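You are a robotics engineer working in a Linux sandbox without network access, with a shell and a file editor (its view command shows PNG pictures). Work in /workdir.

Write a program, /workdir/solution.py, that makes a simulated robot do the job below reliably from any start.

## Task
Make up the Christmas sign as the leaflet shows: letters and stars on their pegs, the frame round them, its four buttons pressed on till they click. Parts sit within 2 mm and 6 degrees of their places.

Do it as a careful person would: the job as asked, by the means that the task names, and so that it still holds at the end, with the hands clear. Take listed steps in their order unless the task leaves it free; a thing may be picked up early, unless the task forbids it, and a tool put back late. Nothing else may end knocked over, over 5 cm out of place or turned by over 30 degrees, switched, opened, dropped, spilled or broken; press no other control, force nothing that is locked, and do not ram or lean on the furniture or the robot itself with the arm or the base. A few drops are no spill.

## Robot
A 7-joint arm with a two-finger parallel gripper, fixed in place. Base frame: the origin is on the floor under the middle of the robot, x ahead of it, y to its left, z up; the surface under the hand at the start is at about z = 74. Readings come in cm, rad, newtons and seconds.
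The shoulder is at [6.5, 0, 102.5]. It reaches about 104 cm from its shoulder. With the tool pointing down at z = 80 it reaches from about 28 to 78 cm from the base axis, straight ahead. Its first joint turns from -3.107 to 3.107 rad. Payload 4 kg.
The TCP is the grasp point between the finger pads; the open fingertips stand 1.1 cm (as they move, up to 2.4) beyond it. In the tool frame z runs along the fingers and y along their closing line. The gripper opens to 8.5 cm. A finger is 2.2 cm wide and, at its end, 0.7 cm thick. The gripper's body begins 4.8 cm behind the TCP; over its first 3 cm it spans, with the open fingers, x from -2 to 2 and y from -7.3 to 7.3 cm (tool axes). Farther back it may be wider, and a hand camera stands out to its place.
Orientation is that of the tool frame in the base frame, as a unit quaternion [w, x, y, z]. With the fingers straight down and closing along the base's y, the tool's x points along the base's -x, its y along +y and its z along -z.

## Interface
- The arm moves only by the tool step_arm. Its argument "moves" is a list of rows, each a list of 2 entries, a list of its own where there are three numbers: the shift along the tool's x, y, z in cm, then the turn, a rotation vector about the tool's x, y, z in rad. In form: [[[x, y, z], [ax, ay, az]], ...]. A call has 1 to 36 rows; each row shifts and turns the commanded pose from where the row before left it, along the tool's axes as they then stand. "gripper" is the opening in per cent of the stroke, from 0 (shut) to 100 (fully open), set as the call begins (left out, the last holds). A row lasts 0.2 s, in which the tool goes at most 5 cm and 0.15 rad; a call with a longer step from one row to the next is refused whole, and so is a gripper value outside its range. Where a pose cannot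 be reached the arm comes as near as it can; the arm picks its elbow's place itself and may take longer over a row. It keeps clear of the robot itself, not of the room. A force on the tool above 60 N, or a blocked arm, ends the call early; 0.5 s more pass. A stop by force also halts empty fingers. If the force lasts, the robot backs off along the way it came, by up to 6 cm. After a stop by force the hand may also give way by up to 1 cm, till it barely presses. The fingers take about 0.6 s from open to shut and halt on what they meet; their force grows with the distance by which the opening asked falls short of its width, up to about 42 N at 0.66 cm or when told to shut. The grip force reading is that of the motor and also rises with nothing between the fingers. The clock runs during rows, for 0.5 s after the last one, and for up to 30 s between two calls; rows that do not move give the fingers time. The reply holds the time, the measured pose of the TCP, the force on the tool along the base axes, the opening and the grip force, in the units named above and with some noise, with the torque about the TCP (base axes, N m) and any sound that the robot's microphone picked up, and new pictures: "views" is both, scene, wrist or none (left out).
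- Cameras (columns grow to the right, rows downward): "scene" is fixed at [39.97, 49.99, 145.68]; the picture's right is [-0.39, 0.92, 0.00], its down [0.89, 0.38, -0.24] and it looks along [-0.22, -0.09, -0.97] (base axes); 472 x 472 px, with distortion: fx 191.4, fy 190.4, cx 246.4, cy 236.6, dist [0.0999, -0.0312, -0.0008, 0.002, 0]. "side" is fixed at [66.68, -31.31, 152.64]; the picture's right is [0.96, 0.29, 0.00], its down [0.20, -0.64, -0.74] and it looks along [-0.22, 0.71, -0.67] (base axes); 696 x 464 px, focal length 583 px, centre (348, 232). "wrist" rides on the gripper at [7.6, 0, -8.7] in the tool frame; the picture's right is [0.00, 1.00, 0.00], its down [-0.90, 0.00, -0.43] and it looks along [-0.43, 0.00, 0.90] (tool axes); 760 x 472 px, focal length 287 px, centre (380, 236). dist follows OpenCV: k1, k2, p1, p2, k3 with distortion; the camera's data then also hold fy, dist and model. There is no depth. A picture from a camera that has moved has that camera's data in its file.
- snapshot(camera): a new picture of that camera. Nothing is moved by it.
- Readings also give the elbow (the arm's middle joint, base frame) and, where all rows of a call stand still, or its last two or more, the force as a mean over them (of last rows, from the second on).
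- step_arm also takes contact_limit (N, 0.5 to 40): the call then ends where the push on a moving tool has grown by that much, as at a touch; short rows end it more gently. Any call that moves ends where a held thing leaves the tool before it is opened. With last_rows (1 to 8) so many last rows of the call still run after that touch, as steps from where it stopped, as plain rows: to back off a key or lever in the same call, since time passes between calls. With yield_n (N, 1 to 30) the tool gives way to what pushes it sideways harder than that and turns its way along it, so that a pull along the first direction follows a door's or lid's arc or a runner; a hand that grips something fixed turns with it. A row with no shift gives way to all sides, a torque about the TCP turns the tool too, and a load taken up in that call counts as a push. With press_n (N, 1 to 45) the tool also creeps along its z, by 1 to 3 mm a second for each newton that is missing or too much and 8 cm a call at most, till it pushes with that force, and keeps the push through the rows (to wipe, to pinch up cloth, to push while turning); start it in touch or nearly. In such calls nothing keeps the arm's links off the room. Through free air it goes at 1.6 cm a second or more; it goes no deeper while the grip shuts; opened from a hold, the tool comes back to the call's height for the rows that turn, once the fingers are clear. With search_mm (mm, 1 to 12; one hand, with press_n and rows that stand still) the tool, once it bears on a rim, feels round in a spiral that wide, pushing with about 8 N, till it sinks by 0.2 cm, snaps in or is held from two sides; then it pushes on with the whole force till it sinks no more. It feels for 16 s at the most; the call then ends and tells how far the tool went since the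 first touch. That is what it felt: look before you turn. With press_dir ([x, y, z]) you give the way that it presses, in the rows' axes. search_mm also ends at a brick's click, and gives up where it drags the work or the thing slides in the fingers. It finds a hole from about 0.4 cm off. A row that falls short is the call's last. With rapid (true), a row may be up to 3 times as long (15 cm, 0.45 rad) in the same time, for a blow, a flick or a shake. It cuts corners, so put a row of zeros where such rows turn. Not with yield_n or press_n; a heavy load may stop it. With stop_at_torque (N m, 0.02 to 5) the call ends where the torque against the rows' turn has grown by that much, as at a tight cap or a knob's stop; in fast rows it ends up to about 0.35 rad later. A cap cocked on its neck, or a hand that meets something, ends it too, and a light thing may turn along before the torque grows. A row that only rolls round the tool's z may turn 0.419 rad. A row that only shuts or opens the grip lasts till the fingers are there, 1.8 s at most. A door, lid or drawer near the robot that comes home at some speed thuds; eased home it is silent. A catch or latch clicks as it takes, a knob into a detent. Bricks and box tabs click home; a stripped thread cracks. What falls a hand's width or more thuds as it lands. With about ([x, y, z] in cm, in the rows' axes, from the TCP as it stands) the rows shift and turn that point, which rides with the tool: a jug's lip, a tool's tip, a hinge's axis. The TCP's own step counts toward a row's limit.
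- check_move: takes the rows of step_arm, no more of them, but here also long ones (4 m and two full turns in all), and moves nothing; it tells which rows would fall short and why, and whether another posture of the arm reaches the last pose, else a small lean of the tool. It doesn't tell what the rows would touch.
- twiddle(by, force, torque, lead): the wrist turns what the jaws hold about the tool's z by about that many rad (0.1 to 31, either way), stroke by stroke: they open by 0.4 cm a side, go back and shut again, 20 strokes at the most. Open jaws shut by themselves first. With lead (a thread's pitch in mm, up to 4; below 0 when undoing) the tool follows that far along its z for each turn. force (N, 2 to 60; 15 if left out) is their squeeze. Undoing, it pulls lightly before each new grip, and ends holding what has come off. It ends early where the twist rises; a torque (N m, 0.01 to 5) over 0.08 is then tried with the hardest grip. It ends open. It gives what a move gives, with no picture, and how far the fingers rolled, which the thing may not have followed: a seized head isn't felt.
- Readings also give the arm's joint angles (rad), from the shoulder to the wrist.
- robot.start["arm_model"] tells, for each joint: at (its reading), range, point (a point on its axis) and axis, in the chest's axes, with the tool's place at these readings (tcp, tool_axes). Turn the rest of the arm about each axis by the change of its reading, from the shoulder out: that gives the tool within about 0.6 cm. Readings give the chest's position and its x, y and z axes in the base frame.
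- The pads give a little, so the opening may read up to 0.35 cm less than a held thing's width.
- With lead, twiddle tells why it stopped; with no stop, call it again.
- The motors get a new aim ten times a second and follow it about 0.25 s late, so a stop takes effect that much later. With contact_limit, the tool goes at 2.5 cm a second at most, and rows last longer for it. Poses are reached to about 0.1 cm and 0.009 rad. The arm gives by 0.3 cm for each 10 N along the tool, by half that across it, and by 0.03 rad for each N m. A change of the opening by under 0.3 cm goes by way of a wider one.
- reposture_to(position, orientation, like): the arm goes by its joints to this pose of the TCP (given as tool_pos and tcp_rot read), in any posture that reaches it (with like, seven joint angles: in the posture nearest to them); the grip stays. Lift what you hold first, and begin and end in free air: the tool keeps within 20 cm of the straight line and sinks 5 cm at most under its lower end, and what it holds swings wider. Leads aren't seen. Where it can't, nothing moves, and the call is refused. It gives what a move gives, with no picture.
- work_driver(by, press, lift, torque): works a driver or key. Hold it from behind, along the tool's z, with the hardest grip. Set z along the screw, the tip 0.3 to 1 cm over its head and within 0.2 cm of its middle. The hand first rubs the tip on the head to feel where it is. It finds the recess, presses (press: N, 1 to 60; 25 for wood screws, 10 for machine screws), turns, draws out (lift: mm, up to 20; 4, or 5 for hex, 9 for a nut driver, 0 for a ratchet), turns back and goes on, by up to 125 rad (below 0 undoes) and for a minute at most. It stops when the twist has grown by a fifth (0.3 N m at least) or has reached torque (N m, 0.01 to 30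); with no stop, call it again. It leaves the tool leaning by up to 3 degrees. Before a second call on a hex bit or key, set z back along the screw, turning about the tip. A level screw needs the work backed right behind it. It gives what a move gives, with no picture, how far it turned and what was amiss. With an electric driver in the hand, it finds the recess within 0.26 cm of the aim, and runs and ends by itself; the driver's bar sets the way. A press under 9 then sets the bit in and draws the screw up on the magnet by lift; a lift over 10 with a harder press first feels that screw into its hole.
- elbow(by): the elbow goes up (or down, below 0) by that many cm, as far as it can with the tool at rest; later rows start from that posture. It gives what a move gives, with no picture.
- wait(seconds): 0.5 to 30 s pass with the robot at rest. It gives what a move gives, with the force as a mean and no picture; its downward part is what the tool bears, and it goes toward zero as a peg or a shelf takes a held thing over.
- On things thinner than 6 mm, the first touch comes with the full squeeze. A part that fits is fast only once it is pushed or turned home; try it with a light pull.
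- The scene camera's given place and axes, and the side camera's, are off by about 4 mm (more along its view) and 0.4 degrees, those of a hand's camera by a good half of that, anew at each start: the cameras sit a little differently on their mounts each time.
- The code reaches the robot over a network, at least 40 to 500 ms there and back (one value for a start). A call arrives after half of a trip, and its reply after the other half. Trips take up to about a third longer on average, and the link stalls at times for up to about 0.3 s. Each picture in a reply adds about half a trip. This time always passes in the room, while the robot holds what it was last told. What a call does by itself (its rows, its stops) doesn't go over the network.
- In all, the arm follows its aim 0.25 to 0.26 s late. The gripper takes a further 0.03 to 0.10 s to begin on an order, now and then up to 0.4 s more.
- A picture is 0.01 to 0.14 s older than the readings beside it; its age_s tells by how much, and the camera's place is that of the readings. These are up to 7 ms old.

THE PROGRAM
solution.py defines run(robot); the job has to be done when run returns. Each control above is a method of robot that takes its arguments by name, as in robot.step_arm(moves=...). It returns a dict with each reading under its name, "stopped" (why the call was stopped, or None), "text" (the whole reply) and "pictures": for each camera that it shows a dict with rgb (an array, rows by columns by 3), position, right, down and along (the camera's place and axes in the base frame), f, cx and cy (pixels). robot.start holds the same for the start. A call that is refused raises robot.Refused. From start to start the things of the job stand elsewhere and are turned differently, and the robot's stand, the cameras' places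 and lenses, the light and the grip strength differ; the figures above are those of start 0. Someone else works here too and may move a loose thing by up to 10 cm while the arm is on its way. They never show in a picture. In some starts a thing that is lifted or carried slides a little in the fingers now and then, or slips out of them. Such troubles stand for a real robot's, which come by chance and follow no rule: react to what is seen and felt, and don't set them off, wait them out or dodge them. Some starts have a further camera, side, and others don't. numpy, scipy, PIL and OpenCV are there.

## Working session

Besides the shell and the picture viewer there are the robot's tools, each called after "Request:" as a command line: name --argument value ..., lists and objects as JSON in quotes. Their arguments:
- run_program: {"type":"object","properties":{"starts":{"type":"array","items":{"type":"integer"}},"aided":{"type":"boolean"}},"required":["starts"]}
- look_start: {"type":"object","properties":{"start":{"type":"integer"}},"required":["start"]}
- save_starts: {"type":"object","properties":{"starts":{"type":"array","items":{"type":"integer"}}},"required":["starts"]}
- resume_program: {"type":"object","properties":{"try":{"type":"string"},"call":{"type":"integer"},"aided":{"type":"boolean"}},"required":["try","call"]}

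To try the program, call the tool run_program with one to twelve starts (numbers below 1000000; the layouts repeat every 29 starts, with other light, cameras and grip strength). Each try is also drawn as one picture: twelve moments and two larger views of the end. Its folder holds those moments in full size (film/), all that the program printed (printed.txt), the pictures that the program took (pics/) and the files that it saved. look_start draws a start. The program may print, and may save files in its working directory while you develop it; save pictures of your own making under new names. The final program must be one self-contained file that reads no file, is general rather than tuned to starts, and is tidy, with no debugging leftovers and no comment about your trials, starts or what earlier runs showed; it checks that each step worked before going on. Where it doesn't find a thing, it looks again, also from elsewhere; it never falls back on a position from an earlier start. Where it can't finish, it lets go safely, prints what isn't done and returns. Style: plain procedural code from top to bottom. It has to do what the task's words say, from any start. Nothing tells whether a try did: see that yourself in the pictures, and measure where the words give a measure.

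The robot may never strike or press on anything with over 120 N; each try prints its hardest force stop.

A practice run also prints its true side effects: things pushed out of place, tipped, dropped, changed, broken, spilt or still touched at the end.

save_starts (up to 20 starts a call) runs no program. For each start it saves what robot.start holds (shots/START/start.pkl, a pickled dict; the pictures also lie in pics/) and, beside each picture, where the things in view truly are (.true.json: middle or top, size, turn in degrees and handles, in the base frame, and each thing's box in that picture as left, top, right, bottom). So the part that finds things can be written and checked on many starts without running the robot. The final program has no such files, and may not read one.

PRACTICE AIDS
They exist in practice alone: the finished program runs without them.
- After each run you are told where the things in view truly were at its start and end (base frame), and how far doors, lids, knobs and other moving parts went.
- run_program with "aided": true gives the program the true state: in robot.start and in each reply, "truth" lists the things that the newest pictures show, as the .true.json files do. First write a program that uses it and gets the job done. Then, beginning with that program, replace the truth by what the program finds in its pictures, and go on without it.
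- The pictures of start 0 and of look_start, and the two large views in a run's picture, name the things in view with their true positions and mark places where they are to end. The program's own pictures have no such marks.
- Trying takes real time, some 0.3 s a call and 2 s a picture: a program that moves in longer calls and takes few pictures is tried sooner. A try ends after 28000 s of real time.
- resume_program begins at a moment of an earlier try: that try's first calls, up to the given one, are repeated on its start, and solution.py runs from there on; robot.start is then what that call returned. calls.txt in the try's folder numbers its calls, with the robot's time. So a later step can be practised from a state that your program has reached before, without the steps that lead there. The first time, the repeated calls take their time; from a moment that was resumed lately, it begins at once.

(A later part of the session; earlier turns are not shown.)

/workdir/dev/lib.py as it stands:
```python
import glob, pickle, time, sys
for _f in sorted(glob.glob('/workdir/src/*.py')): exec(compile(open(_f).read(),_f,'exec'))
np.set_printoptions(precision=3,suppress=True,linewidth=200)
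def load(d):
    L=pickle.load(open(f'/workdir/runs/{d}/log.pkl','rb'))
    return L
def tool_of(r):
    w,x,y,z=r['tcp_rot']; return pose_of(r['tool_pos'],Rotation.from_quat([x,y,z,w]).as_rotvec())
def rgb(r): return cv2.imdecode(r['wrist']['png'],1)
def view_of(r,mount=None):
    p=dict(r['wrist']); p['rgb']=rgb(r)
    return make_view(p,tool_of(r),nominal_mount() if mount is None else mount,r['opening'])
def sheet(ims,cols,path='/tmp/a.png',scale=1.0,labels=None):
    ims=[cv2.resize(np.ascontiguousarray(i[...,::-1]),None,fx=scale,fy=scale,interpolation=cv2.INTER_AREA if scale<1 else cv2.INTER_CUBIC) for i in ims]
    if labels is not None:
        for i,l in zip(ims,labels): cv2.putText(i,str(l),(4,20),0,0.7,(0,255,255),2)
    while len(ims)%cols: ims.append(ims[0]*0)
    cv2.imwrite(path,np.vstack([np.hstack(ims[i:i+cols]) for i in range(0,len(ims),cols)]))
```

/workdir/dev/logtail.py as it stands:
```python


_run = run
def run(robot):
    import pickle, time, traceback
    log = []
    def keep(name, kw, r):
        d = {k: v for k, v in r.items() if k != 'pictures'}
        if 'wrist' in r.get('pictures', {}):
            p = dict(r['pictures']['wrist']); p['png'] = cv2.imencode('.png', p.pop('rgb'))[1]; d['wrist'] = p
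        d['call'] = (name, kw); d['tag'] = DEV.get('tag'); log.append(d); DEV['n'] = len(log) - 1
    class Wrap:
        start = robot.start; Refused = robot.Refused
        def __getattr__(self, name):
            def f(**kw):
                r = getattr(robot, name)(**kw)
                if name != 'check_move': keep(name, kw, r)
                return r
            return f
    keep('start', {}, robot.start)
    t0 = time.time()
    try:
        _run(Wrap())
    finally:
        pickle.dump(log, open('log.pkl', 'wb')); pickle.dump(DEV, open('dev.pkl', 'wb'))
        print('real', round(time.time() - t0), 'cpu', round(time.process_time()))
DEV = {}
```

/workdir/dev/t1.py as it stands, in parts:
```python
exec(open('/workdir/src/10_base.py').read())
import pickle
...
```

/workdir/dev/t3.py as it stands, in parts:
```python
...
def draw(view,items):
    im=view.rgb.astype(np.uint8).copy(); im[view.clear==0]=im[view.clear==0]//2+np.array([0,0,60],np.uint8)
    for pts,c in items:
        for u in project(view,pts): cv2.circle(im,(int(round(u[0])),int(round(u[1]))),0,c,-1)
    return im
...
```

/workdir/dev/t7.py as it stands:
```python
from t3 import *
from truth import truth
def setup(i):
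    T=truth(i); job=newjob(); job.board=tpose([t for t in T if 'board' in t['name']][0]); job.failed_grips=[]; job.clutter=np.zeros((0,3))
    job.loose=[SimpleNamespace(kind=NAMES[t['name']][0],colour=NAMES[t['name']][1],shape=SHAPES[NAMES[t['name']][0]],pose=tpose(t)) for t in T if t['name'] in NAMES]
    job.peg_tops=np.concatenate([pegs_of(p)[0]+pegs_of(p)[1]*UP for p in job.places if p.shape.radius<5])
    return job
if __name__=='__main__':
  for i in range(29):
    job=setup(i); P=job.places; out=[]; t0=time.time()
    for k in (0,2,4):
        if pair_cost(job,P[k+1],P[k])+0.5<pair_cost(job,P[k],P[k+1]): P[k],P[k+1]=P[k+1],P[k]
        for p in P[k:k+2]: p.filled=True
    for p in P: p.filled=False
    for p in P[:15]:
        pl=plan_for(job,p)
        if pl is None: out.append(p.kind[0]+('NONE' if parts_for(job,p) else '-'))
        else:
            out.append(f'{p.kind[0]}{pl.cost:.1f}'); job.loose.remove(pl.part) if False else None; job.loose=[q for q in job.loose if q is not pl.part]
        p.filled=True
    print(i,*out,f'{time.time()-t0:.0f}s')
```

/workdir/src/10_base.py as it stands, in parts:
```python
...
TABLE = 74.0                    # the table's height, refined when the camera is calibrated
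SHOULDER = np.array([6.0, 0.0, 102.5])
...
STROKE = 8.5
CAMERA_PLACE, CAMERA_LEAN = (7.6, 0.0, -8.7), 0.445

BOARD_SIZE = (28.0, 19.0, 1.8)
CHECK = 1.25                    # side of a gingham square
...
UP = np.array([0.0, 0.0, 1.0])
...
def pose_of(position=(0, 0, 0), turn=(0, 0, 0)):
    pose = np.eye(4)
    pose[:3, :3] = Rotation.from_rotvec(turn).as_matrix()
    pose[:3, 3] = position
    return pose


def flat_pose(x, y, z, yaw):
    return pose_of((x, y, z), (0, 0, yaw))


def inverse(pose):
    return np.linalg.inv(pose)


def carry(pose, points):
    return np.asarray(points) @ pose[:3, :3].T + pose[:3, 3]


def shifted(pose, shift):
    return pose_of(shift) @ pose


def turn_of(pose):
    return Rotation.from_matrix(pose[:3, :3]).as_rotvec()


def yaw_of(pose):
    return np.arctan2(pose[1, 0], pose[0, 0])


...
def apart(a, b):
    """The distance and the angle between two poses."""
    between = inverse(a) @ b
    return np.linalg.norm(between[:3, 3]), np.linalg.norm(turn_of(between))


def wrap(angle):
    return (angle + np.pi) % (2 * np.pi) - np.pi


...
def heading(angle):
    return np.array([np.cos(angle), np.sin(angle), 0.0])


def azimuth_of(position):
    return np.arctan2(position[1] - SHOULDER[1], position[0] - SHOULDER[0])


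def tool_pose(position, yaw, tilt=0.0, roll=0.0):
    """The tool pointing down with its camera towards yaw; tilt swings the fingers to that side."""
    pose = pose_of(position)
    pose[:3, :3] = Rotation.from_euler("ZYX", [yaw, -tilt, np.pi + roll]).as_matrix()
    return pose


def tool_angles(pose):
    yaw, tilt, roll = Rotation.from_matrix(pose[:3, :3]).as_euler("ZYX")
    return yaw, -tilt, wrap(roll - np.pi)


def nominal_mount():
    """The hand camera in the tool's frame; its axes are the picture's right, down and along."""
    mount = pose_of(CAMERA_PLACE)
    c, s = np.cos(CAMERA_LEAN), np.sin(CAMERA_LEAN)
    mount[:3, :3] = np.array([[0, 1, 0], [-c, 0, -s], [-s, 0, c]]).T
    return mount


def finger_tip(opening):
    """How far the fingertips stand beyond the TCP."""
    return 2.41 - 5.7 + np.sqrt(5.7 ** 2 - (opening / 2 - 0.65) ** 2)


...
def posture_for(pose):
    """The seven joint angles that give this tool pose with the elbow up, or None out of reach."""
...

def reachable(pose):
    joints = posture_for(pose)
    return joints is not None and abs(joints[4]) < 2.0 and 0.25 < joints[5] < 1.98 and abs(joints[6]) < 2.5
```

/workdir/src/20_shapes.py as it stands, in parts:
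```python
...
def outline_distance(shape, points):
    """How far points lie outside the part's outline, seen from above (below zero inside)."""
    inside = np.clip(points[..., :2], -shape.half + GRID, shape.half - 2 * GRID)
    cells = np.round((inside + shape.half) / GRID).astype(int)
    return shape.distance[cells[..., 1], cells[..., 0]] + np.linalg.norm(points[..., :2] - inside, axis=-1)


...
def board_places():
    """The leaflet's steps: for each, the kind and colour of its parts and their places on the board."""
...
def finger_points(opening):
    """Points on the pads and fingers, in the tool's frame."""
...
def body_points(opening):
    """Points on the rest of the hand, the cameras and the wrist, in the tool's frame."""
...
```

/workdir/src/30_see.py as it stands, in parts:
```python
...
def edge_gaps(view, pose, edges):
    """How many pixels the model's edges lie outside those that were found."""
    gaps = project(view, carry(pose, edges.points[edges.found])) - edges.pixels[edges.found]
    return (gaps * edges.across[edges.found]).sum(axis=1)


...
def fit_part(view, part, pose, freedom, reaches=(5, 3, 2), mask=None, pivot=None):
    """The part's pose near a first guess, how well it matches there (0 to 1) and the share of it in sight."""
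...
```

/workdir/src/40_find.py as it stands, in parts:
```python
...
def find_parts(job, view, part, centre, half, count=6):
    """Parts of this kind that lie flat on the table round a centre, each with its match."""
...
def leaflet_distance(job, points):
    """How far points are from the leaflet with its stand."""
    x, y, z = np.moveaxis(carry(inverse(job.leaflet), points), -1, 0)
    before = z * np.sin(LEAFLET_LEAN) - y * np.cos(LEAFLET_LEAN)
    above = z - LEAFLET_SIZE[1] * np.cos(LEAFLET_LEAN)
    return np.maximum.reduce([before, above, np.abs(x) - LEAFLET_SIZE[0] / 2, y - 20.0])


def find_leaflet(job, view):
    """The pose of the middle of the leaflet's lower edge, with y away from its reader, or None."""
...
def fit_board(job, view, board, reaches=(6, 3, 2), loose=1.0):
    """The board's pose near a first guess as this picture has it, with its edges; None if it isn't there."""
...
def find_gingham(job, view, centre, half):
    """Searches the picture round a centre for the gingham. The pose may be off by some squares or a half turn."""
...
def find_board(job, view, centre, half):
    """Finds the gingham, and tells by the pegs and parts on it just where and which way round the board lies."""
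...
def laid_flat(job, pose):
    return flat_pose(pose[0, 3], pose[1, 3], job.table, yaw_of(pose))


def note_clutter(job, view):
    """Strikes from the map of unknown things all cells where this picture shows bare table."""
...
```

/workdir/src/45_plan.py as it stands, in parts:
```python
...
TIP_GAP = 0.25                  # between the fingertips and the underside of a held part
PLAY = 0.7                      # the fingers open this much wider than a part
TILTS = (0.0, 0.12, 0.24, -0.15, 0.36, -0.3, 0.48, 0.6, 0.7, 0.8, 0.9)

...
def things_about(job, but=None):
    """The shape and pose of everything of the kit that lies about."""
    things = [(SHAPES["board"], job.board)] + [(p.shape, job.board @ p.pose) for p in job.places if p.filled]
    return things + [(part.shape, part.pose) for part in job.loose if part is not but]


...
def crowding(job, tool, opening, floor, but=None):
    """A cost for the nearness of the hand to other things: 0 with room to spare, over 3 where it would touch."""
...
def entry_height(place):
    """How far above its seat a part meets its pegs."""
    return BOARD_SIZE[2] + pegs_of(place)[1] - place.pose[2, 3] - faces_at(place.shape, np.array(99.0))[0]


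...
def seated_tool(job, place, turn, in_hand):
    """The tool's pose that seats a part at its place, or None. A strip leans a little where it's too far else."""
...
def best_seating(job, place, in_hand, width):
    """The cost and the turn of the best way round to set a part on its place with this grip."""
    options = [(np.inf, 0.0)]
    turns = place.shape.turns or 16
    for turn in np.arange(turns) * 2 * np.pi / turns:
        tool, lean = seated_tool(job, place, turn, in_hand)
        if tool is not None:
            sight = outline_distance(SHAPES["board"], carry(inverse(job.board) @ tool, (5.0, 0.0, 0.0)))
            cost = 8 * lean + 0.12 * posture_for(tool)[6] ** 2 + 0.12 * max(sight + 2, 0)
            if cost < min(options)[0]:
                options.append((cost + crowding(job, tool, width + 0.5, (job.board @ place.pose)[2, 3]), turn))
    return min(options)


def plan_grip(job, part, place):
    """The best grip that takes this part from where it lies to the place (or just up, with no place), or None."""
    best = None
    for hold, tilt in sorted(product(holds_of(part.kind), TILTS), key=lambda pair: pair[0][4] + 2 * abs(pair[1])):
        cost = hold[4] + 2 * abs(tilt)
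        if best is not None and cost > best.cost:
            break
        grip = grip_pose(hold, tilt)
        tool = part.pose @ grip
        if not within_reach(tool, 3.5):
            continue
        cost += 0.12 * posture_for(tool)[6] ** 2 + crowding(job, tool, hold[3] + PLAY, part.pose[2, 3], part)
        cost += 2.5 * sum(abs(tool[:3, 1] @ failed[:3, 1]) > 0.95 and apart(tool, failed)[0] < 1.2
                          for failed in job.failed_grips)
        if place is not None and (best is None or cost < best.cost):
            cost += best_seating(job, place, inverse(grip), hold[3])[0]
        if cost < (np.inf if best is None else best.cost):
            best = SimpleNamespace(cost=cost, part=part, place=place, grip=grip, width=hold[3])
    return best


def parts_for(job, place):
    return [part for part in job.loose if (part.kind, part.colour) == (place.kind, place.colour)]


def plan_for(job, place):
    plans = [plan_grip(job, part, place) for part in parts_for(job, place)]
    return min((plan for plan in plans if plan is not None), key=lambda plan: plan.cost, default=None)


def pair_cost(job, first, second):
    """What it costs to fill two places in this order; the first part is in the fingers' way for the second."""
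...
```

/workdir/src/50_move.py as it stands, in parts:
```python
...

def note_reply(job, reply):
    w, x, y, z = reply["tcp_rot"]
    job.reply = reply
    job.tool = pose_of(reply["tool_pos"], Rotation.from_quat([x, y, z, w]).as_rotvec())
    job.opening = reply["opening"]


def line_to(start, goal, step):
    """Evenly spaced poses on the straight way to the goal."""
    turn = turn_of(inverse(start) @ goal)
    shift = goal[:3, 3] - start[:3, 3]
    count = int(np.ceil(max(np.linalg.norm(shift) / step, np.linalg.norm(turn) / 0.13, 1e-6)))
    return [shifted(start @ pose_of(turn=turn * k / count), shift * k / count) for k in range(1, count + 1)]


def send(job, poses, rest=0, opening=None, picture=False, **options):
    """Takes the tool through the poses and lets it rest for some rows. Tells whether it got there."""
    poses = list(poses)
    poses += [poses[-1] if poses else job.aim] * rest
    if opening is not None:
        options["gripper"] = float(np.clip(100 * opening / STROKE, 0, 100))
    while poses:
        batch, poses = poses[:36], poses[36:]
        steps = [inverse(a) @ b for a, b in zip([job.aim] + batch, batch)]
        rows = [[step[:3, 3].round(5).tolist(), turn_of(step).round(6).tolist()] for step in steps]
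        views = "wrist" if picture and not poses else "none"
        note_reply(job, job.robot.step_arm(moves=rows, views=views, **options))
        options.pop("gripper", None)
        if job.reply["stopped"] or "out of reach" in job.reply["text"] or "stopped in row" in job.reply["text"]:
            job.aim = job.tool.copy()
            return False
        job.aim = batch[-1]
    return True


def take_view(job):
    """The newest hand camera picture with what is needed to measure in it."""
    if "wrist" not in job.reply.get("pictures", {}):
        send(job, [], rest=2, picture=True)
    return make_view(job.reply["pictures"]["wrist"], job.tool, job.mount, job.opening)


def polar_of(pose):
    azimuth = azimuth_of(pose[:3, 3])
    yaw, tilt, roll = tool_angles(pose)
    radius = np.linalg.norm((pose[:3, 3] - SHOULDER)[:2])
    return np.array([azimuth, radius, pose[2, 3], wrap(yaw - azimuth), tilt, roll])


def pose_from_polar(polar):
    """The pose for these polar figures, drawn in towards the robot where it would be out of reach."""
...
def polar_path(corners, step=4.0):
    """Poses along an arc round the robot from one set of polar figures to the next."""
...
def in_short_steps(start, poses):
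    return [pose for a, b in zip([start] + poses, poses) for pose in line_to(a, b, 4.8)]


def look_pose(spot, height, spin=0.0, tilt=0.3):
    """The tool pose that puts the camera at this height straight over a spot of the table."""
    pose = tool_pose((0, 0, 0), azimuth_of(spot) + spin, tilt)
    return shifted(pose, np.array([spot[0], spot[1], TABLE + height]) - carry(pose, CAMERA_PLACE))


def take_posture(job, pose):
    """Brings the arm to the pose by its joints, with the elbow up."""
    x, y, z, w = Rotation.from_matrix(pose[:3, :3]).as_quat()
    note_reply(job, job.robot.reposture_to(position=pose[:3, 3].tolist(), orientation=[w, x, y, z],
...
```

```bash
cd /workdir; python3 - <<'E'
s=open('src/10_base.py').read()
a=s.index('def reachable')
s=s[:a]+'''def spin_of(pose):
    """How far the hand is turned from having its camera on the far side."""
    return wrap(tool_angles(pose)[0] - azimuth_of(pose[:3, 3]))


def reachable(pose):
    joints = posture_for(pose)
    return joints is not None and joints[5] < 1.98 and abs(spin_of(pose)) < 2.4


def strain(pose):
    """A cost for an awkward wrist: turned far round, or nearly straight."""
    joints = posture_for(pose)
    return 0.12 * spin_of(pose) ** 2 + 3 * max(0.3 - joints[5], 0) + 1.5 * max(abs(joints[4]) - 1.6, 0)


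'''
open('src/10_base.py','w').write(s)
s=open('src/45_plan.py').read()
s=s.replace("0.12 * posture_for(tool)[6] ** 2 + 0.12 * max","strain(tool) + 0.12 * max")
s=s.replace('''        cost += 0.12 * posture_for(tool)[6] ** 2 + crowding(job, tool, hold[3] + PLAY, part.pose[2, 3], part)
''','''        tightness, opening = min((extra + crowding(job, tool, hold[3] + play, part.pose[2, 3], part), hold[3] + play)
                                 for play, extra in ((0.7, 0.0), (0.35, 0.7)))
        cost += strain(tool) + tightness
''')
s=s.replace("grip=grip, width=hold[3])","grip=grip, width=hold[3], opening=opening)")
s=s.replace("PLAY = 0.7                      # the fingers open this much wider than a part\n","")
open('src/45_plan.py','w').write(s)

s=open('src/50_move.py').read()
s=s.replace('''def note_reply(job, reply):''','''class Trouble(Exception):
    """A step didn't work out as planned."""


def note_reply(job, reply):''')
s=s.replace('''            job.aim = job.tool.copy()
            return False''','''            print('   stop:', job.reply["stopped"], '|', job.reply["text"][:0], np.round(job.reply["contact_force"], 1))  #DBG
            job.aim = job.tool.copy()
            return False''')
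s=s.replace('''    yaw, tilt, roll = tool_angles(pose)
    radius = np.linalg.norm((pose[:3, 3] - SHOULDER)[:2])
    return np.array([azimuth, radius, pose[2, 3], wrap(yaw - azimuth), tilt, roll])''','''    radius = np.linalg.norm((pose[:3, 3] - SHOULDER)[:2])
    return np.array([azimuth, radius, pose[2, 3], spin_of(pose), *tool_angles(pose)[1:]])''')
s=s.replace("    azimuth = azimuth_of(pose[:3, 3])\n    radius = np.linalg.norm((pose[:3, 3] - SHOULDER)[:2])\n    return np.array([azimuth, radius,","    radius = np.linalg.norm((pose[:3, 3] - SHOULDER)[:2])\n    return np.array([azimuth_of(pose[:3, 3]), radius,")
s=s.replace('''    return shifted(pose, np.array([spot[0], spot[1], TABLE + height]) - carry(pose, CAMERA_PLACE))''','''    polar = polar_of(shifted(pose, np.array([spot[0], spot[1], TABLE + height]) - carry(pose, CAMERA_PLACE)))
    polar[1] = max(polar[1], 28.0)
    return pose_from_polar(polar)''')
s+='''

def hand_points(job):
    """Points on the hand and on what it holds, in the tool's frame."""
    points = np.r_[finger_points(job.opening)[::3], body_points(job.opening)]
    return points if job.held is None else np.r_[points, carry(job.held.in_hand, job.held.shape.hull[::6])]


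def room_on(job, path):
    """How far the hand stays from the leaflet and from the robot's column along a path."""
    points = np.concatenate([carry(pose, hand_points(job)) for pose in path])
    room = np.linalg.norm(points[points[:, 2] < 100, :2], axis=1).min(initial=99.0) - 12.0
    return room if job.leaflet is None else min(room, leaflet_distance(job, points).min())


def way_to(job, goal):
    """Up to a height that clears the table's things, round the robot, and down to the goal."""
    start, end = polar_of(job.aim), polar_of(goal)
    lowest = min((hand_points(job) @ pose[2, :3]).min() for pose in (job.aim, goal))
    level = np.array([0, 0, job.table + CLEAR_HEIGHT - lowest, 0, 0, 0])
    first, last = (np.where(level > 0, np.maximum(polar, level), polar) for polar in (start, end))
    paths = []
    for inwards, upwards in ((0, 0), (6, 0), (-6, 0), (12, 4), (12, 14)):
        detour = np.array([0, -inwards, upwards, 0, 0, 0])
        middle = [first + (last - first) * share + detour for share in (0.15, 0.85)] if inwards else []
        paths.append(polar_path([start, first, *middle, last, end]))
        if room_on(job, paths[-1]) > min(2.5, room_on(job, [job.aim, goal]) - 0.2):
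            return paths[-1]
    return max(paths, key=lambda path: room_on(job, path))


def raise_elbow(job):
    if abs(job.reply["joint angles"][2]) > 0.6:
        note_reply(job, job.robot.elbow(by=20))
        print('   elbow', job.reply["joint angles"], apart(job.aim, job.tool))  #DBG


def travel(job, goal, opening=None):
    """Takes the tool through free air to the goal, and a picture there."""
    raise_elbow(job)
    path = in_short_steps(job.aim, way_to(job, goal))
    if not send(job, path, rest=3, opening=opening, picture=True):
        raise Trouble("the arm was stopped on its way")
    return take_view(job)


def go_straight(job, goal, step, **options):
    return send(job, line_to(job.aim, goal, step), **options)


def rise(job, height, **options):
    """Lifts the tool straight up, as far as it reaches."""
    return go_straight(job, pose_from_polar(polar_of(shifted(job.aim, height * UP))), 1.0, **options)


def settle(job, goal, tolerance=0.025, span=2.0):
    """Brings the measured pose to the goal; a turn counts by what it shifts at span from the TCP."""
    for _ in range(4):
        if not go_straight(job, goal @ inverse(job.tool) @ job.aim, 1.0, rest=2):
            raise Trouble("the hand met something")
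        distance, angle = apart(goal, job.tool)
        print('   settle', round(distance, 3), round(angle, 4))  #DBG
        if distance + span * angle < 2 * tolerance:
            break


'''
open('src/50_move.py','w').write(s)
s=open('src/10_base.py').read()
s=s.replace('''BOARD_SIZE = (28.0''','''CLEAR_HEIGHT = 6.0              # things are carried this high over the table

BOARD_SIZE = (28.0''').replace('''0.445

CLEAR''','''0.445
CLEAR''')
open('src/10_base.py','w').write(s)
E
cat > src/60_survey.py <<'E'
# ---------------------------------------------------------------- looking round

def look_at_board(job, spot):
    """Looks for the board from close above a spot, and notes where it lies."""
    for height, back in ((31, 5), (34, -4)):
        view = travel(job, look_pose(spot - back * heading(azimuth_of(spot)), height))
        fitted = find_board(job, view, spot, 16)
        if fitted is not None:
            job.board = laid_flat(job, fitted.pose)
            print('   board', job.board[:3, 3].round(2), np.degrees(yaw_of(job.board)).round(1))  #DBG
            return True
    return False


def locate_board(job):
    """Finds the board where it was last seen, or else by looking all round from high up."""
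    if job.board is not None and look_at_board(job, job.board[:3, 3]):
        return
    azimuth = azimuth_of(job.tool[:3, 3])
    for turn in (0.0, -0.8, 0.8, 1.6, -1.6, -2.4, 2.4, 0.0):
        if abs(azimuth + turn) < 2.6:
            view = travel(job, look_pose(SHOULDER + 50 * heading(azimuth + turn), 44))
            guess = find_gingham(job, view, view.camera[:3, 3], 45)
            if guess is not None and look_at_board(job, guess[:3, 3]):
                return
    raise Trouble("the board is nowhere to be seen")


def adjust_mount(job, sightings):
    """The camera's mount and the board's pose that best explain all sightings, and the pixels left over."""
    def model(x):
        return job.mount @ pose_of(x[:3], x[3:6] / 20), job.board @ flat_pose(*x[6:9], x[9] / 20)

    def gaps(x):
        mount, board = model(x)
        for view, _ in sightings:
            view.camera = view.tool @ mount
        return np.concatenate([edge_gaps(view, board, edges) for view, edges in sightings])

    rough = least_squares(gaps, np.zeros(10), loss="soft_l1")
    result = least_squares(gaps, rough.x, loss="cauchy", f_scale=0.5)
    print('   calibration', result.x.round(3), [round(float(np.median(np.abs(edge_gaps(v, model(result.x)[1], e)))), 2) for v, e in sightings])  #DBG
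    return *model(result.x), max(np.median(np.abs(edge_gaps(view, model(result.x)[1], edges))) for view, edges in sightings)


def calibrate(job):
    """Finds how the camera really sits on the hand, and the table's height, from five views of the gingham."""
    for _ in range(4):
        locate_board(job)
        azimuth, sightings = azimuth_of(job.board[:3, 3]), []
        for height, spin, tilt in ((22, -1.57, 0.4), (19, -1.57, -0.15), (20, 0, 0.1), (19, 1.57, -0.15), (22, 1.57, 0.4)):
            spot = job.board[:3, 3] - 4 * heading(azimuth) + 12 * (0.4 - tilt) * heading(azimuth + spin)
            view = travel(job, look_pose(spot, height, spin, tilt))
            fitted = fit_board(job, view, job.board, (12, 6, 3, 2), loose=10)
            if fitted is None:
                break
            sightings.append((view, fitted.edges))
        else:
            mount, board, left_over = adjust_mount(job, sightings)
            if left_over < 0.6:
                job.mount, job.board, job.table = mount, board, board[2, 3]
                return
    raise Trouble("the camera could not be calibrated")


def survey_spots(job):
    """Where to look for parts: behind, beside and before the board, and then farther out."""
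    middle, across, away = job.board[:3, 3], job.board[:3, 0], job.board[:3, 1]
    away = away * np.sign(away @ (middle - SHOULDER))
    offsets = [(0, 8), (26, 8), (26, -13), (0, -15), (-26, -13), (-26, 8),
               (-40, 18), (-48, -8), (-12, -26), (12, -26), (48, -8), (40, 18), (13, 0), (-13, 0)]
    return [middle + x * across + y * away for x, y in offsets]


def note_parts(job, view, kinds, centre, half):
    """Adds to the known loose parts those of these kinds that the picture shows round a centre."""
    for kind, colour in kinds:
        part = SimpleNamespace(kind=kind, colour=colour, shape=SHAPES[kind])
        for match, pose in find_parts(job, view, part, centre, half):
            rating = match - 0.002 * np.linalg.norm(pose[:3, 3] - view.camera[:3, 3])
            same = [known for known in job.loose if np.linalg.norm((known.pose - pose)[:2, 3]) < 1.5]
            if all(known.rating < rating for known in same):
                job.loose = [known for known in job.loose if not any(known is other for other in same)]
                job.loose.append(SimpleNamespace(**vars(part), pose=pose, rating=rating))


def missing_kinds(job):
    open_places = [place for place in job.places if not place.filled]
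    kinds = [(place.kind, place.colour) for place in open_places]
    return sorted({kind for kind, place in zip(kinds, open_places) if len(parts_for(job, place)) < kinds.count(kind)})


def survey(job):
    """Finds the leaflet, the loose parts, and where other things stand on the table."""
    steps = np.arange(-55.0, 55.0, 0.4)
    job.clutter = job.board[:3, 3] + np.array(list(product(steps, steps, [0.0])))
    kinds = missing_kinds(job)
    for count, spot in enumerate(survey_spots(job)):
        if count >= 6 and not missing_kinds(job):
            break
        view = travel(job, look_pose(spot, 40))
        if job.leaflet is None and count < 6:
            job.leaflet = find_leaflet(job, view)
        note_parts(job, view, kinds if count < 6 else missing_kinds(job), view.camera[:3, 3], 36)
        note_clutter(job, view)
    for shape, pose in things_about(job):
        job.clutter = job.clutter[outline_distance(shape, carry(inverse(pose), job.clutter)) > 1.0]
    print('survey', count, 'missing', missing_kinds(job), 'loose', len(job.loose), 'leaflet', job.leaflet is not None, 'clutter', len(job.clutter))  #DBG


def search_for(job, place, first_spot):
    """Looks for a part that isn't where it was, first round one spot and then all over the table."""
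    known = len(parts_for(job, place))
    for count, spot in enumerate([first_spot] + survey_spots(job)):
        view = travel(job, look_pose(spot - 3 * heading(azimuth_of(spot)), 40 if count else 30))
        note_parts(job, view, [(place.kind, place.colour)], view.camera[:3, 3], 36)
        if len(parts_for(job, place)) > known:
            return True
    return False


E
cat > src/70_work.py <<'E'
# ---------------------------------------------------------------- picking and placing

def forget(job, part):
    job.loose = [other for other in job.loose if other is not part]


def pick_up(job, plan):
    """Looks at the part from close by, grips it and lifts it."""
    part = plan.part
    DEV['tag'] = 'pregrasp'  #DBG
    view = travel(job, shifted(part.pose @ plan.grip, 3.5 * UP), plan.opening)
    pose, match, _ = fit_part(view, part, part.pose, LYING, (10, 6, 3, 2))
    print('   pregrasp', DEV['n'], round(match, 2), np.round(apart(pose, part.pose), 3))  #DBG
    DEV.setdefault('fits', []).append((DEV['n'], part.kind, pose, job.mount))  #DBG
    if match < 0.65:
        forget(job, part)
        job.lost_at = part.pose[:3, 3]
        raise Trouble("the part isn't where it was")
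    part.pose = pose if part.shape.turns else flat_pose(*pose[:3, 3], yaw_of(part.pose))
    goal = part.pose @ plan.grip
    settle(job, shifted(goal, 2.0 * UP), tolerance=0.06)
    if not go_straight(job, shifted(job.aim, -2.0 * UP), 0.25, rest=1, contact_limit=6):
        job.failed_grips.append(goal)
        rise(job, 4.0)
        raise Trouble("a finger met something beside the part")
    send(job, [], rest=4, opening=0.0)
    print('   grip', job.opening, plan.width, job.reply["grip_force"], np.round(job.reply["contact_force"], 1), np.round(apart(goal, job.tool), 3))  #DBG
    if abs(job.opening - plan.width + 0.1) > 0.45:
        job.failed_grips.append(goal)
        send(job, [], rest=3, opening=max(job.opening + 0.6, plan.opening))
        rise(job, 4.0)
        raise Trouble("the fingers didn't close on the part")
    in_hand = inverse(job.tool) @ part.pose
    in_hand[1, 3] = inverse(plan.grip)[1, 3]
    forget(job, part)
    job.held = SimpleNamespace(kind=part.kind, colour=part.colour, shape=part.shape, in_hand=in_hand,
                               width=job.opening, came_from=part.pose)
    rise(job, 2.5)


def look_in_hand(job, view):
    """Measures how the part sits between the fingers."""
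    held = job.held
    pivot = view.tool @ pose_of((0, 0, finger_tip(held.width) - 0.5))
    pivot[:3, :3] = (view.tool @ tool_pose((0, 0, 0), 0.0, tool_angles(view.tool)[1]).T)[:3, :3]
    guess = view.tool @ held.in_hand
    pose, match, _ = fit_part(view, held, guess, (0.1, 0.1, 0.02, 0.004, 0.004, 0.05), (6, 3, 2), view.in_picture, pivot)
    free, free_match, _ = fit_part(view, held, pose, (0.5, 0.1, 0.5, 0.02, 0.2, 0.1), (6, 3, 2), view.in_picture, pivot)
    d = inverse(guess) @ pose; e = inverse(guess) @ free  #DBG
    print('   in hand', DEV['n'], round(match, 2), d[:3, 3].round(2), turn_of(d).round(3), '| free', round(free_match, 2), e[:3, 3].round(2), turn_of(e).round(3))  #DBG
    DEV.setdefault('fits', []).append((DEV['n'], held.kind, pose, job.mount))  #DBG
    held.in_hand = inverse(view.tool) @ pose


def line_up(job, place):
    """Holds the part over its place and measures both in one picture. Gives the tool's pose that seats it."""
    held = job.held
    cost, turn = best_seating(job, place, held.in_hand, held.width)
    goal = seated_tool(job, place, turn, held.in_hand)[0]
    DEV['tag'] = 'hover'  #DBG
    view = travel(job, shifted(goal, (entry_height(place) + 0.7) * UP))
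    look_in_hand(job, view)
    fitted = fit_board(job, view, job.board)
    if fitted is None:
        raise Trouble("the board isn't where it was")
    d = inverse(job.board @ place.pose) @ fitted.pose @ place.pose  #DBG
    print('   board off', d[:3, 3].round(3), turn_of(d).round(4))  #DBG
    job.board = laid_flat(job, fitted.pose)
    return seated_tool(job, place, turn, held.in_hand)[0]


def set_down(job, place):
    goal, entry = line_up(job, place), entry_height(place)
    settle(job, shifted(goal, (entry + 0.3) * UP), span=job.held.shape.radius)
    DEV['tag'] = 'insert'  #DBG
    arrived = go_straight(job, shifted(job.aim, -(entry + 0.3) * UP), 0.15, rest=1, contact_limit=10)
    print('   insert', arrived, (job.tool - goal)[:3, 3].round(2), np.round(job.reply["contact_force"], 1), np.round(job.reply["torque"], 2), job.opening)  #DBG
    if place.kind == "button":
        send(job, [], rest=12, press_n=25, press_dir=(-job.aim[2, :3]).tolist())
        print('   press', (job.tool - goal)[:3, 3].round(2), job.reply["text"])  #DBG
        job.aim = job.tool.copy()
    send(job, [], rest=3, opening=job.held.width + 0.7)
    job.held = None
    DEV['tag'] = 'verify'  #DBG
    rise(job, 3.0, rest=2, picture=True)
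    view = take_view(job)
    pose, match, _ = fit_part(view, place, job.board @ place.pose, (0.05, 0.05, 0.5, 0.05, 0.05, 0.03), (6, 3, 2))
    d = inverse(job.board @ place.pose) @ pose  #DBG
    print('   verify', DEV['n'], round(match, 2), d[:3, 3].round(2), turn_of(d).round(3))  #DBG
    DEV.setdefault('fits', []).append((DEV['n'], place.kind, pose, job.mount))  #DBG
    place.filled = True


def fill(job, place):
    for attempt in range(3):
        try:
            if job.held is None:
                if job.lost_at is not None:
                    search_for(job, place, job.lost_at)
                    job.lost_at = None
                plan = plan_for(job, place)
                print(place.colour, place.kind, 't', job.reply['t'], 'cost', round(plan.cost, 1), 'grip', plan.grip[:3, 3].round(1), np.round(tool_angles(plan.grip), 2), np.round(job.reply["joint angles"], 1))  #DBG
                pick_up(job, plan)
            else:
                locate_board(job)
            set_down(job, place)
            return
        except Trouble as trouble:
            print('   TROUBLE', trouble)  #DBG
    raise Trouble("gave up")


def run(robot):
    steps = board_places()
    job = SimpleNamespace(robot=robot, mount=nominal_mount(), table=TABLE, board=None, leaflet=None, held=None,
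                          places=[place for step in steps for place in step], loose=[], failed_grips=[], lost_at=None)
    job.peg_tops = np.concatenate([feet + height * UP for feet, height in map(pegs_of, job.places)])
    DEV['job'] = job  #DBG
    note_reply(job, robot.start)
    job.aim = job.tool.copy()
    go_straight(job, shifted(job.aim, max(108 - job.aim[2, 3], 0) * UP), 4.0, opening=STROKE)
    take_posture(job, look_pose(SHOULDER + 50 * heading(azimuth_of(job.tool[:3, 3])), 44))
    calibrate(job)
    survey(job)
    for step in steps:
        if step[0].kind == "H" and pair_cost(job, *step[::-1]) + 0.7 < pair_cost(job, *step):
            step.reverse()
        for place in step:
            fill(job, place)
    travel(job, look_pose(job.board[:3, 3], 30), STROKE)
E
python3 - <<'E'
s=open('/workdir/dev/logtail.py').read()
s=s.replace("_run = run\n","DEV = {}\n_run = run\n").replace("pickle.dump(log, open('log.pkl', 'wb')); ","pickle.dump(log, open('log.pkl', 'wb'))\n        if 'job' in DEV: DEV['job'] = {k: v for k, v in vars(DEV['job']).items() if k not in ('robot', 'reply')}\n        ")
s=s.replace("    finally:","    except Exception:\n        traceback.print_exc(limit=-3)\n    finally:")
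open('/workdir/dev/logtail.py','w').write(s)
s=open('/workdir/dev/lib.py').read()
s=s.replace("for _f in","DEV={'n':0}\nfor _f in")
open('/workdir/dev/lib.py','w').write(s)
E
cat > build.sh <<'E'
#!/bin/bash
cd /workdir
if [ "$1" = final ]; then cat src/*.py | grep -v '#DBG' > solution.py; else cat src/*.py dev/logtail.py > solution.py; fi
python3 -c "import ast;ast.parse(open('solution.py').read())"; wc -l solution.py
E
chmod +x build.sh; ./build.sh
cd dev; cat > t9.py <<'E'
from t7 import *
for d in ['006_start5','006_start10','006_start24']:
    L=[r for r in load(d) if 'wrist' in r]; job=setup(int(d.split('start')[1])); tb=job.board
    t0=time.time(); g=find_gingham(job,view_of(L[1]),view_of(L[1]).camera[:3,3],45); print(d,g is not None and apart(g,tb),time.time()-t0)
    for i in (3,6,10):
        t0=time.time(); b=find_board(job,view_of(L[i]),tb[:3,3],16); print(i,b and apart(b.pose,tb),time.time()-t0)
        if b and i<10: job.board=laid_flat(job,b.pose)
    S=[]
    for r in L[8:13]:
        v=view_of(r); f=fit_board(job,v,job.board,(12,6,3,2),loose=10)
        if f: S.append((v,f.edges))
    t0=time.time(); m,b,e=adjust_mount(job,S); print(m[:3,3],b[:3,3],tb[:3,3],e,time.time()-t0)
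    steps = np.arange(-55.0, 55.0, 0.4)
    job.clutter = job.board[:3, 3] + np.array(list(product(steps, steps, [0.0])))
    for r in L[2:8]: note_clutter(job,view_of(r,m))
    for shape, pose in things_about(job):
        job.clutter = job.clutter[outline_distance(shape, carry(inverse(pose), job.clutter)) > 1.0]
    DEV.setdefault('ims',[]).append(draw(view_of(L[3],m),[(job.clutter,(255,0,255))])); DEV['ims'].append(draw(view_of(L[6],m),[(job.clutter,(255,0,255))]))
sheet(DEV['ims'][:4],2)
E
python3 t9.py
```

```text
1274 solution.py
006_start5 (np.float64(2.0424775561980844), np.float64(3.1415619852092083)) 2.1754844188690186
   board fit 475 484 marks 16 16
3 (np.float64(0.2921796949636494), np.float64(0.0033514434843227676)) 1.2454030513763428
   board fit 612 626 marks 16 16
6 (np.float64(0.33912054885206194), np.float64(0.004218478880687962)) 1.230001449584961
   board fit 517 525 marks 16 16
10 (np.float64(0.298692660967451), np.float64(0.005437368145515417)) 1.2240910530090332
   board fit 569 576 marks 15 15
   board fit 494 503 marks 13 13
   board fit 517 525 marks 16 16
   board fit 490 500 marks 13 13
   board fit 568 578 marks 13 13
   calibration [ 0.316 -0.037 -0.015  0.082 -0.01  -0.032  0.319  0.161 -0.03   0.04 ] [0.18, 0.14, 0.18, 0.11, 0.16]
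[ 7.64   0.316 -8.698] [47.933 35.53  73.97 ] [47.9 35.5 74. ] 0.18147012024900178 0.15474748611450195
006_start10 (np.float64(0.8960593681907186), np.float64(3.14143892197804)) 1.806628942489624
   board fit 390 400 marks 8 8
3 (np.float64(0.23557683265160942), np.float64(0.003157646226288165)) 1.038740634918213
   board fit 624 635 marks 17 17
6 (np.float64(0.26972905356241533), np.float64(0.002937314720837875)) 0.9711697101593018
   board fit 523 531 marks 16 16
10 (np.float64(0.25883010426560654), np.float64(0.0026557211570974655)) 0.9636375904083252
   board fit 582 589 marks 16 16
   board fit 504 514 marks 13 13
   board fit 523 531 marks 16 16
   board fit 489 497 marks 13 13
   board fit 571 577 marks 12 12
   calibration [-0.051  0.03  -0.192 -0.043  0.034 -0.135 -0.016 -0.109 -0.056  0.11 ] [0.11, 0.13, 0.15, 0.1, 0.12]
[ 7.656 -0.051 -8.886] [46.358 40.484 73.944] [46.4 40.5 74. ] 0.1517370837719868 0.17401432991027832
006_start24 (np.float64(0.9326341805170453), np.float64(3.135935725442901)) 1.6425209045410156
   board fit 489 498 marks 14 14
3 (np.float64(0.2519317752690957), np.float64(0.00589851377414545)) 0.988109827041626
   board fit 621 631 marks 18 18
6 (np.float64(0.2401664430278116), np.float64(0.007609574362694167)) 0.942371129989624
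   board fit 495 501 marks 14 14
10 (np.float64(0.24177236575476901), np.float64(0.0072087374303813736)) 0.9540319442749023
   board fit 568 578 marks 16 16
   board fit 521 531 marks 16 16
   board fit 495 501 marks 14 14
   board fit 559 566 marks 16 16
   board fit 585 593 marks 16 16
   calibration [-0.092  0.093  0.246  0.078 -0.016  0.041 -0.037 -0.108 -0.027 -0.068] [0.15, 0.12, 0.18, 0.13, 0.1]
[ 7.41  -0.092 -8.518] [48.885 32.864 73.973] [48.9 32.9 74. ] 0.1846471080456141 0.19710421562194824
```

View /tmp/a.png

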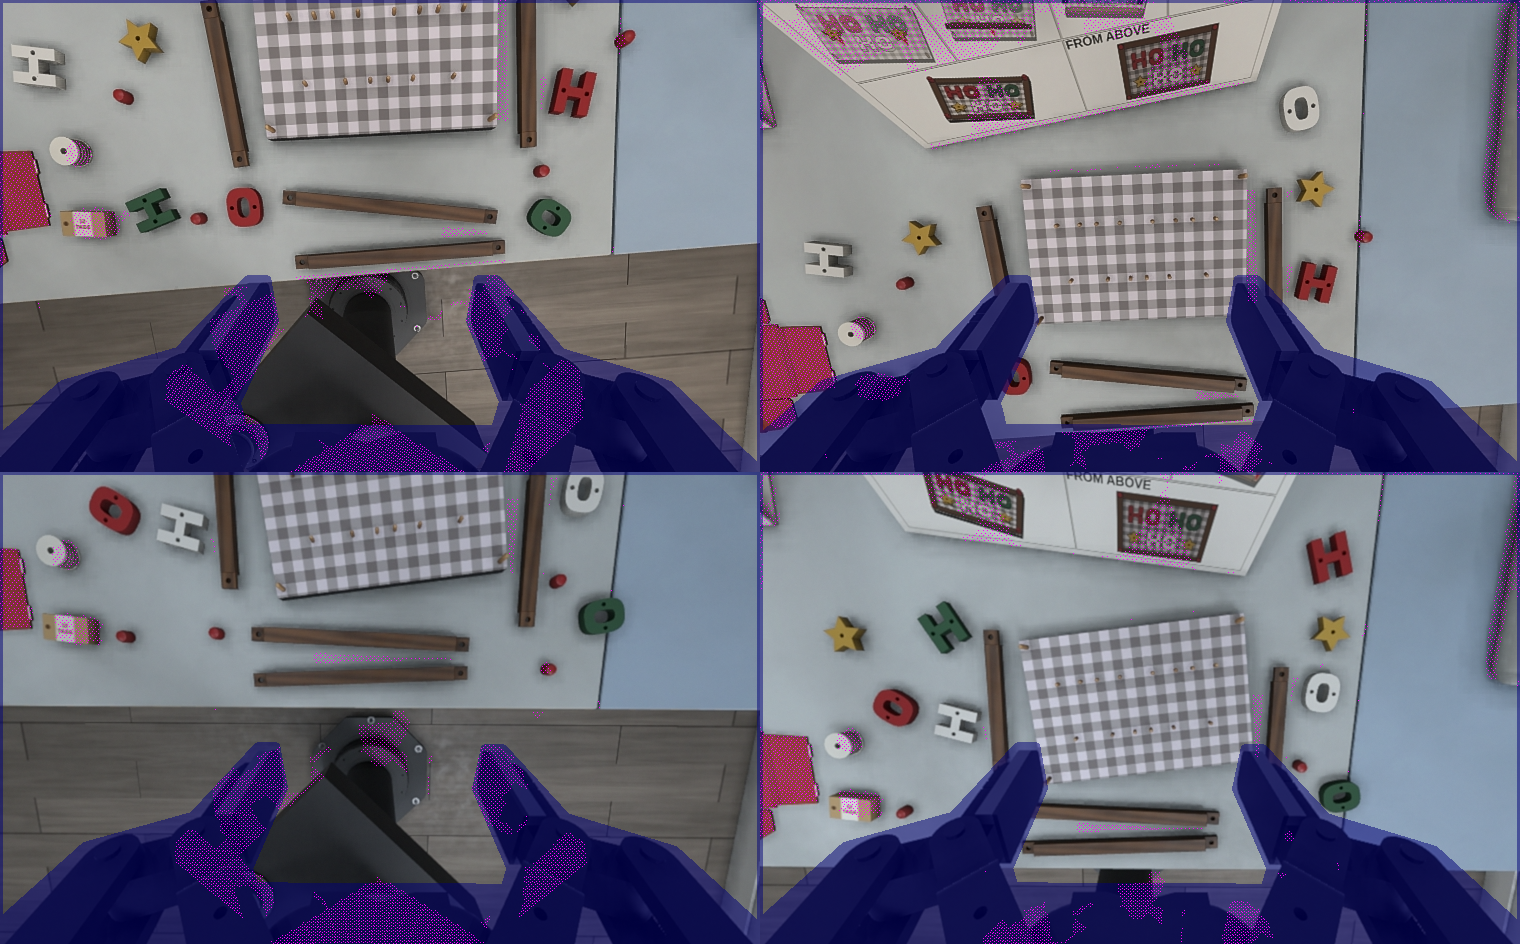

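```bash
cd /workdir; sed -i 's/job.clutter)) > 1.0\]/job.clutter)) > (1.7 if shape.radius > 5 else 1.0)]/' src/60_survey.py; ./build.sh
```

```text
1274 solution.py
```

Request:
run_program --starts '[2]'

```text
start 2: the program ran to its end; ended at 622 s after 234 calls; force stops 0; side effects: none; picture: runs/007_start2/film.png
truly, at the start (base frame, cm): gingham peg board middle [46.7, 43.1, 75.9], turned -44.0 degrees; thick red h middle [58.6, 19.0, 74.6], turned -44.0 degrees; thick red o middle [17.5, 42.4, 74.6], turned -108.0 degrees; thick green h middle [23.0, 47.4, 74.6], turned 29.0 degrees; thick green o middle [51.3, 15.4, 74.6], turned -156.0 degrees; thick white h middle [24.5, 59.8, 74.6], turned 55.0 degrees; thick white o middle [61.3, 25.5, 74.6], turned -45.0 degrees; thick star middle [35.7, 67.3, 74.6], turned 164.0 degrees; thick star middle [69.2, 32.1, 74.6], turned 8.0 degrees; long frame strip middle [31.8, 26.9, 74.6], turned -45.0 degrees; short frame strip middle [34.5, 56.5, 74.6], turned 46.0 degrees; long frame strip middle [36.4, 33.4, 74.6], turned -51.0 degrees; short frame strip middle [60.0, 31.6, 74.6], turned 42.0 degrees; corner button middle [31.8, 60.9, 74.7], turned 22.0 degrees; corner button middle [49.4, 22.1, 74.7], turned -155.0 degrees; corner button middle [13.9, 49.8, 74.7], turned 22.0 degrees
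truly, at the end (base frame, cm): gingham peg board middle [44.8, 44.6, 75.9], turned -37.0 degrees; thick red h middle [40.2, 52.6, 76.4], turned -37.0 degrees; thick red o middle [44.2, 49.6, 76.4], turned -37.0 degrees; thick green h middle [49.8, 45.4, 76.4], turned -37.0 degrees; thick green o middle [53.8, 42.4, 76.4], turned -37.0 degrees; thick white h middle [40.7, 43.2, 76.4], turned 143.0 degrees; thick white o middle [44.7, 40.2, 76.4], turned -37.0 degrees; thick star middle [49.6, 36.3, 76.4], turned 179.0 degrees; thick star middle [35.6, 47.1, 76.4], turned 35.0 degrees; long frame strip middle [39.6, 37.7, 76.4], turned 143.0 degrees; short frame strip middle [55.3, 36.8, 76.4], turned 53.0 degrees; long frame strip middle [50.0, 51.5, 76.4], turned 143.0 degrees; short frame strip middle [34.3, 52.5, 76.4], turned 53.0 degrees; corner button middle [29.2, 45.5, 77.8], turned -11.0 degrees; corner button middle [50.2, 29.9, 77.8], turned -98.0 degrees; corner button middle [63.7, 39.4, 74.8], turned 24.0 degrees
 2
   TROUBLE the board isn't where it was
   board fit 180 180 marks 11 11
   board [44.85 44.48 74.04] -36.7
   in hand 208 0.48 [-0.04 -0.05 -0.  ] [ 0.    -0.    -0.001] | free 0.6 [-0.12 -0.24 -0.28] [ 0.035 -0.023  0.021]
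   board fit 67 67 marks 2 2
   board off [-0.03  -0.15  -0.004] [0.0001 0.0001 0.0051]
   settle 0.191 0.0064
   settle 0.075 0.0022
   settle 0.094 0.0022
   settle 0.038 0.0022
   insert True [-0.03  0.05  0.02] [-0.2 -0.7 -2.7] [ 0.06 -0.01 -0.01] 1.6
   press [ 0.06  0.24 -0.2 ] t: 574.9
tool_pos: [29.22, 45.61, 79.41]
tcp_rot: [-0.004, 0.964, 0.266, 0.007]
contact_force: [-2.5, -6.3, 25.3]
mean force: [-2.84, -5.52, 21.04]
torque: [-0.33, 0.07, -0.01]
opening: 1.6
grip_force: 38.3
joint angles: [1.1, 0.759, -0.002, 1.616, 0.009, 0.752, -0.569]
elbow: [19.65, 25.46, 132.99]
joints allow a turn about the tool's z of: [3.316, -4.538]
chest position: [-0.02, -0.05, 102.49]
chest axes: [[1.0, 0.0, 0.0003], [0.0, 1.0, 0.0005], [-0.0003, -0.0005, 1.0]]
   verify 216 0.57 [-0.11  0.08 -0.3 ] [ 0.024 -0.068  0.   ]
red button t 578.7 cost 0.1 grip [0.  0.  2.7] [ 0.39 -0.    0.  ] [ 1.1  0.7 -0.   1.6  0.   0.8 -0.6]
   pregrasp 217 0.98 [0.074 0.007]
   settle 0.125 0.0073
   settle 0.099 0.0046
   grip 1.59 1.6 38.7 [-0.4  0.8  1.4] [0.083 0.005]
   in hand 223 0.62 [-0.01  0.    0.01] [ 0.    -0.     0.006] | free 0.62 [0.2  0.08 0.23] [ 0.041 -0.084 -0.089]
   board fit 73 73 marks 1 2
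   TROUBLE the board isn't where it was
   board fit 184 184 marks 11 11
   board [44.81 44.63 74.04] -36.7
   in hand 225 0.38 [-0.02 -0.02  0.  ] [-0.    -0.     0.013] | free 0.72 [0.22 0.08 0.22] [ 0.036 -0.104  0.095]
   board fit 76 77 marks 2 2
   board off [ 0.015 -0.107  0.012] [-0.0002  0.0003 -0.0045]
   settle 0.053 0.0084
   settle 0.06 0.0067
   settle 0.073 0.0061
   settle 0.032 0.0061
   insert True [-0.02  0.02  0.08] [-0.6 -1.7  1.6] [-0.06  0.09  0.  ] 1.56
   press [ 0.07  0.13 -0.31] t: 614.7
tool_pos: [50.23, 30.05, 79.41]
tcp_rot: [0.0, 0.796, 0.606, 0.001]
contact_force: [-4.5, -5.3, 24.8]
mean force: [-4.95, -5.03, 21.67]
torque: [-0.14, 0.19, -0.04]
opening: 1.56
grip_force: 39.0
joint angles: [0.452, 0.826, -0.246, 1.504, 0.243, 0.84, 0.518]
elbow: [34.04, 13.08, 131.28]
joints allow a turn about the tool's z of: [4.538, -3.142]
chest position: [-0.04, -0.03, 102.49]
chest axes: [[1.0, 0.0, 0.0005], [0.0, 1.0, 0.0004], [-0.0005, -0.0004, 1.0]]
   verify 233 0.98 [-0.    0.04 -0.1 ] [ 0.042  0.026 -0.003]
real 1122 cpu 103
```

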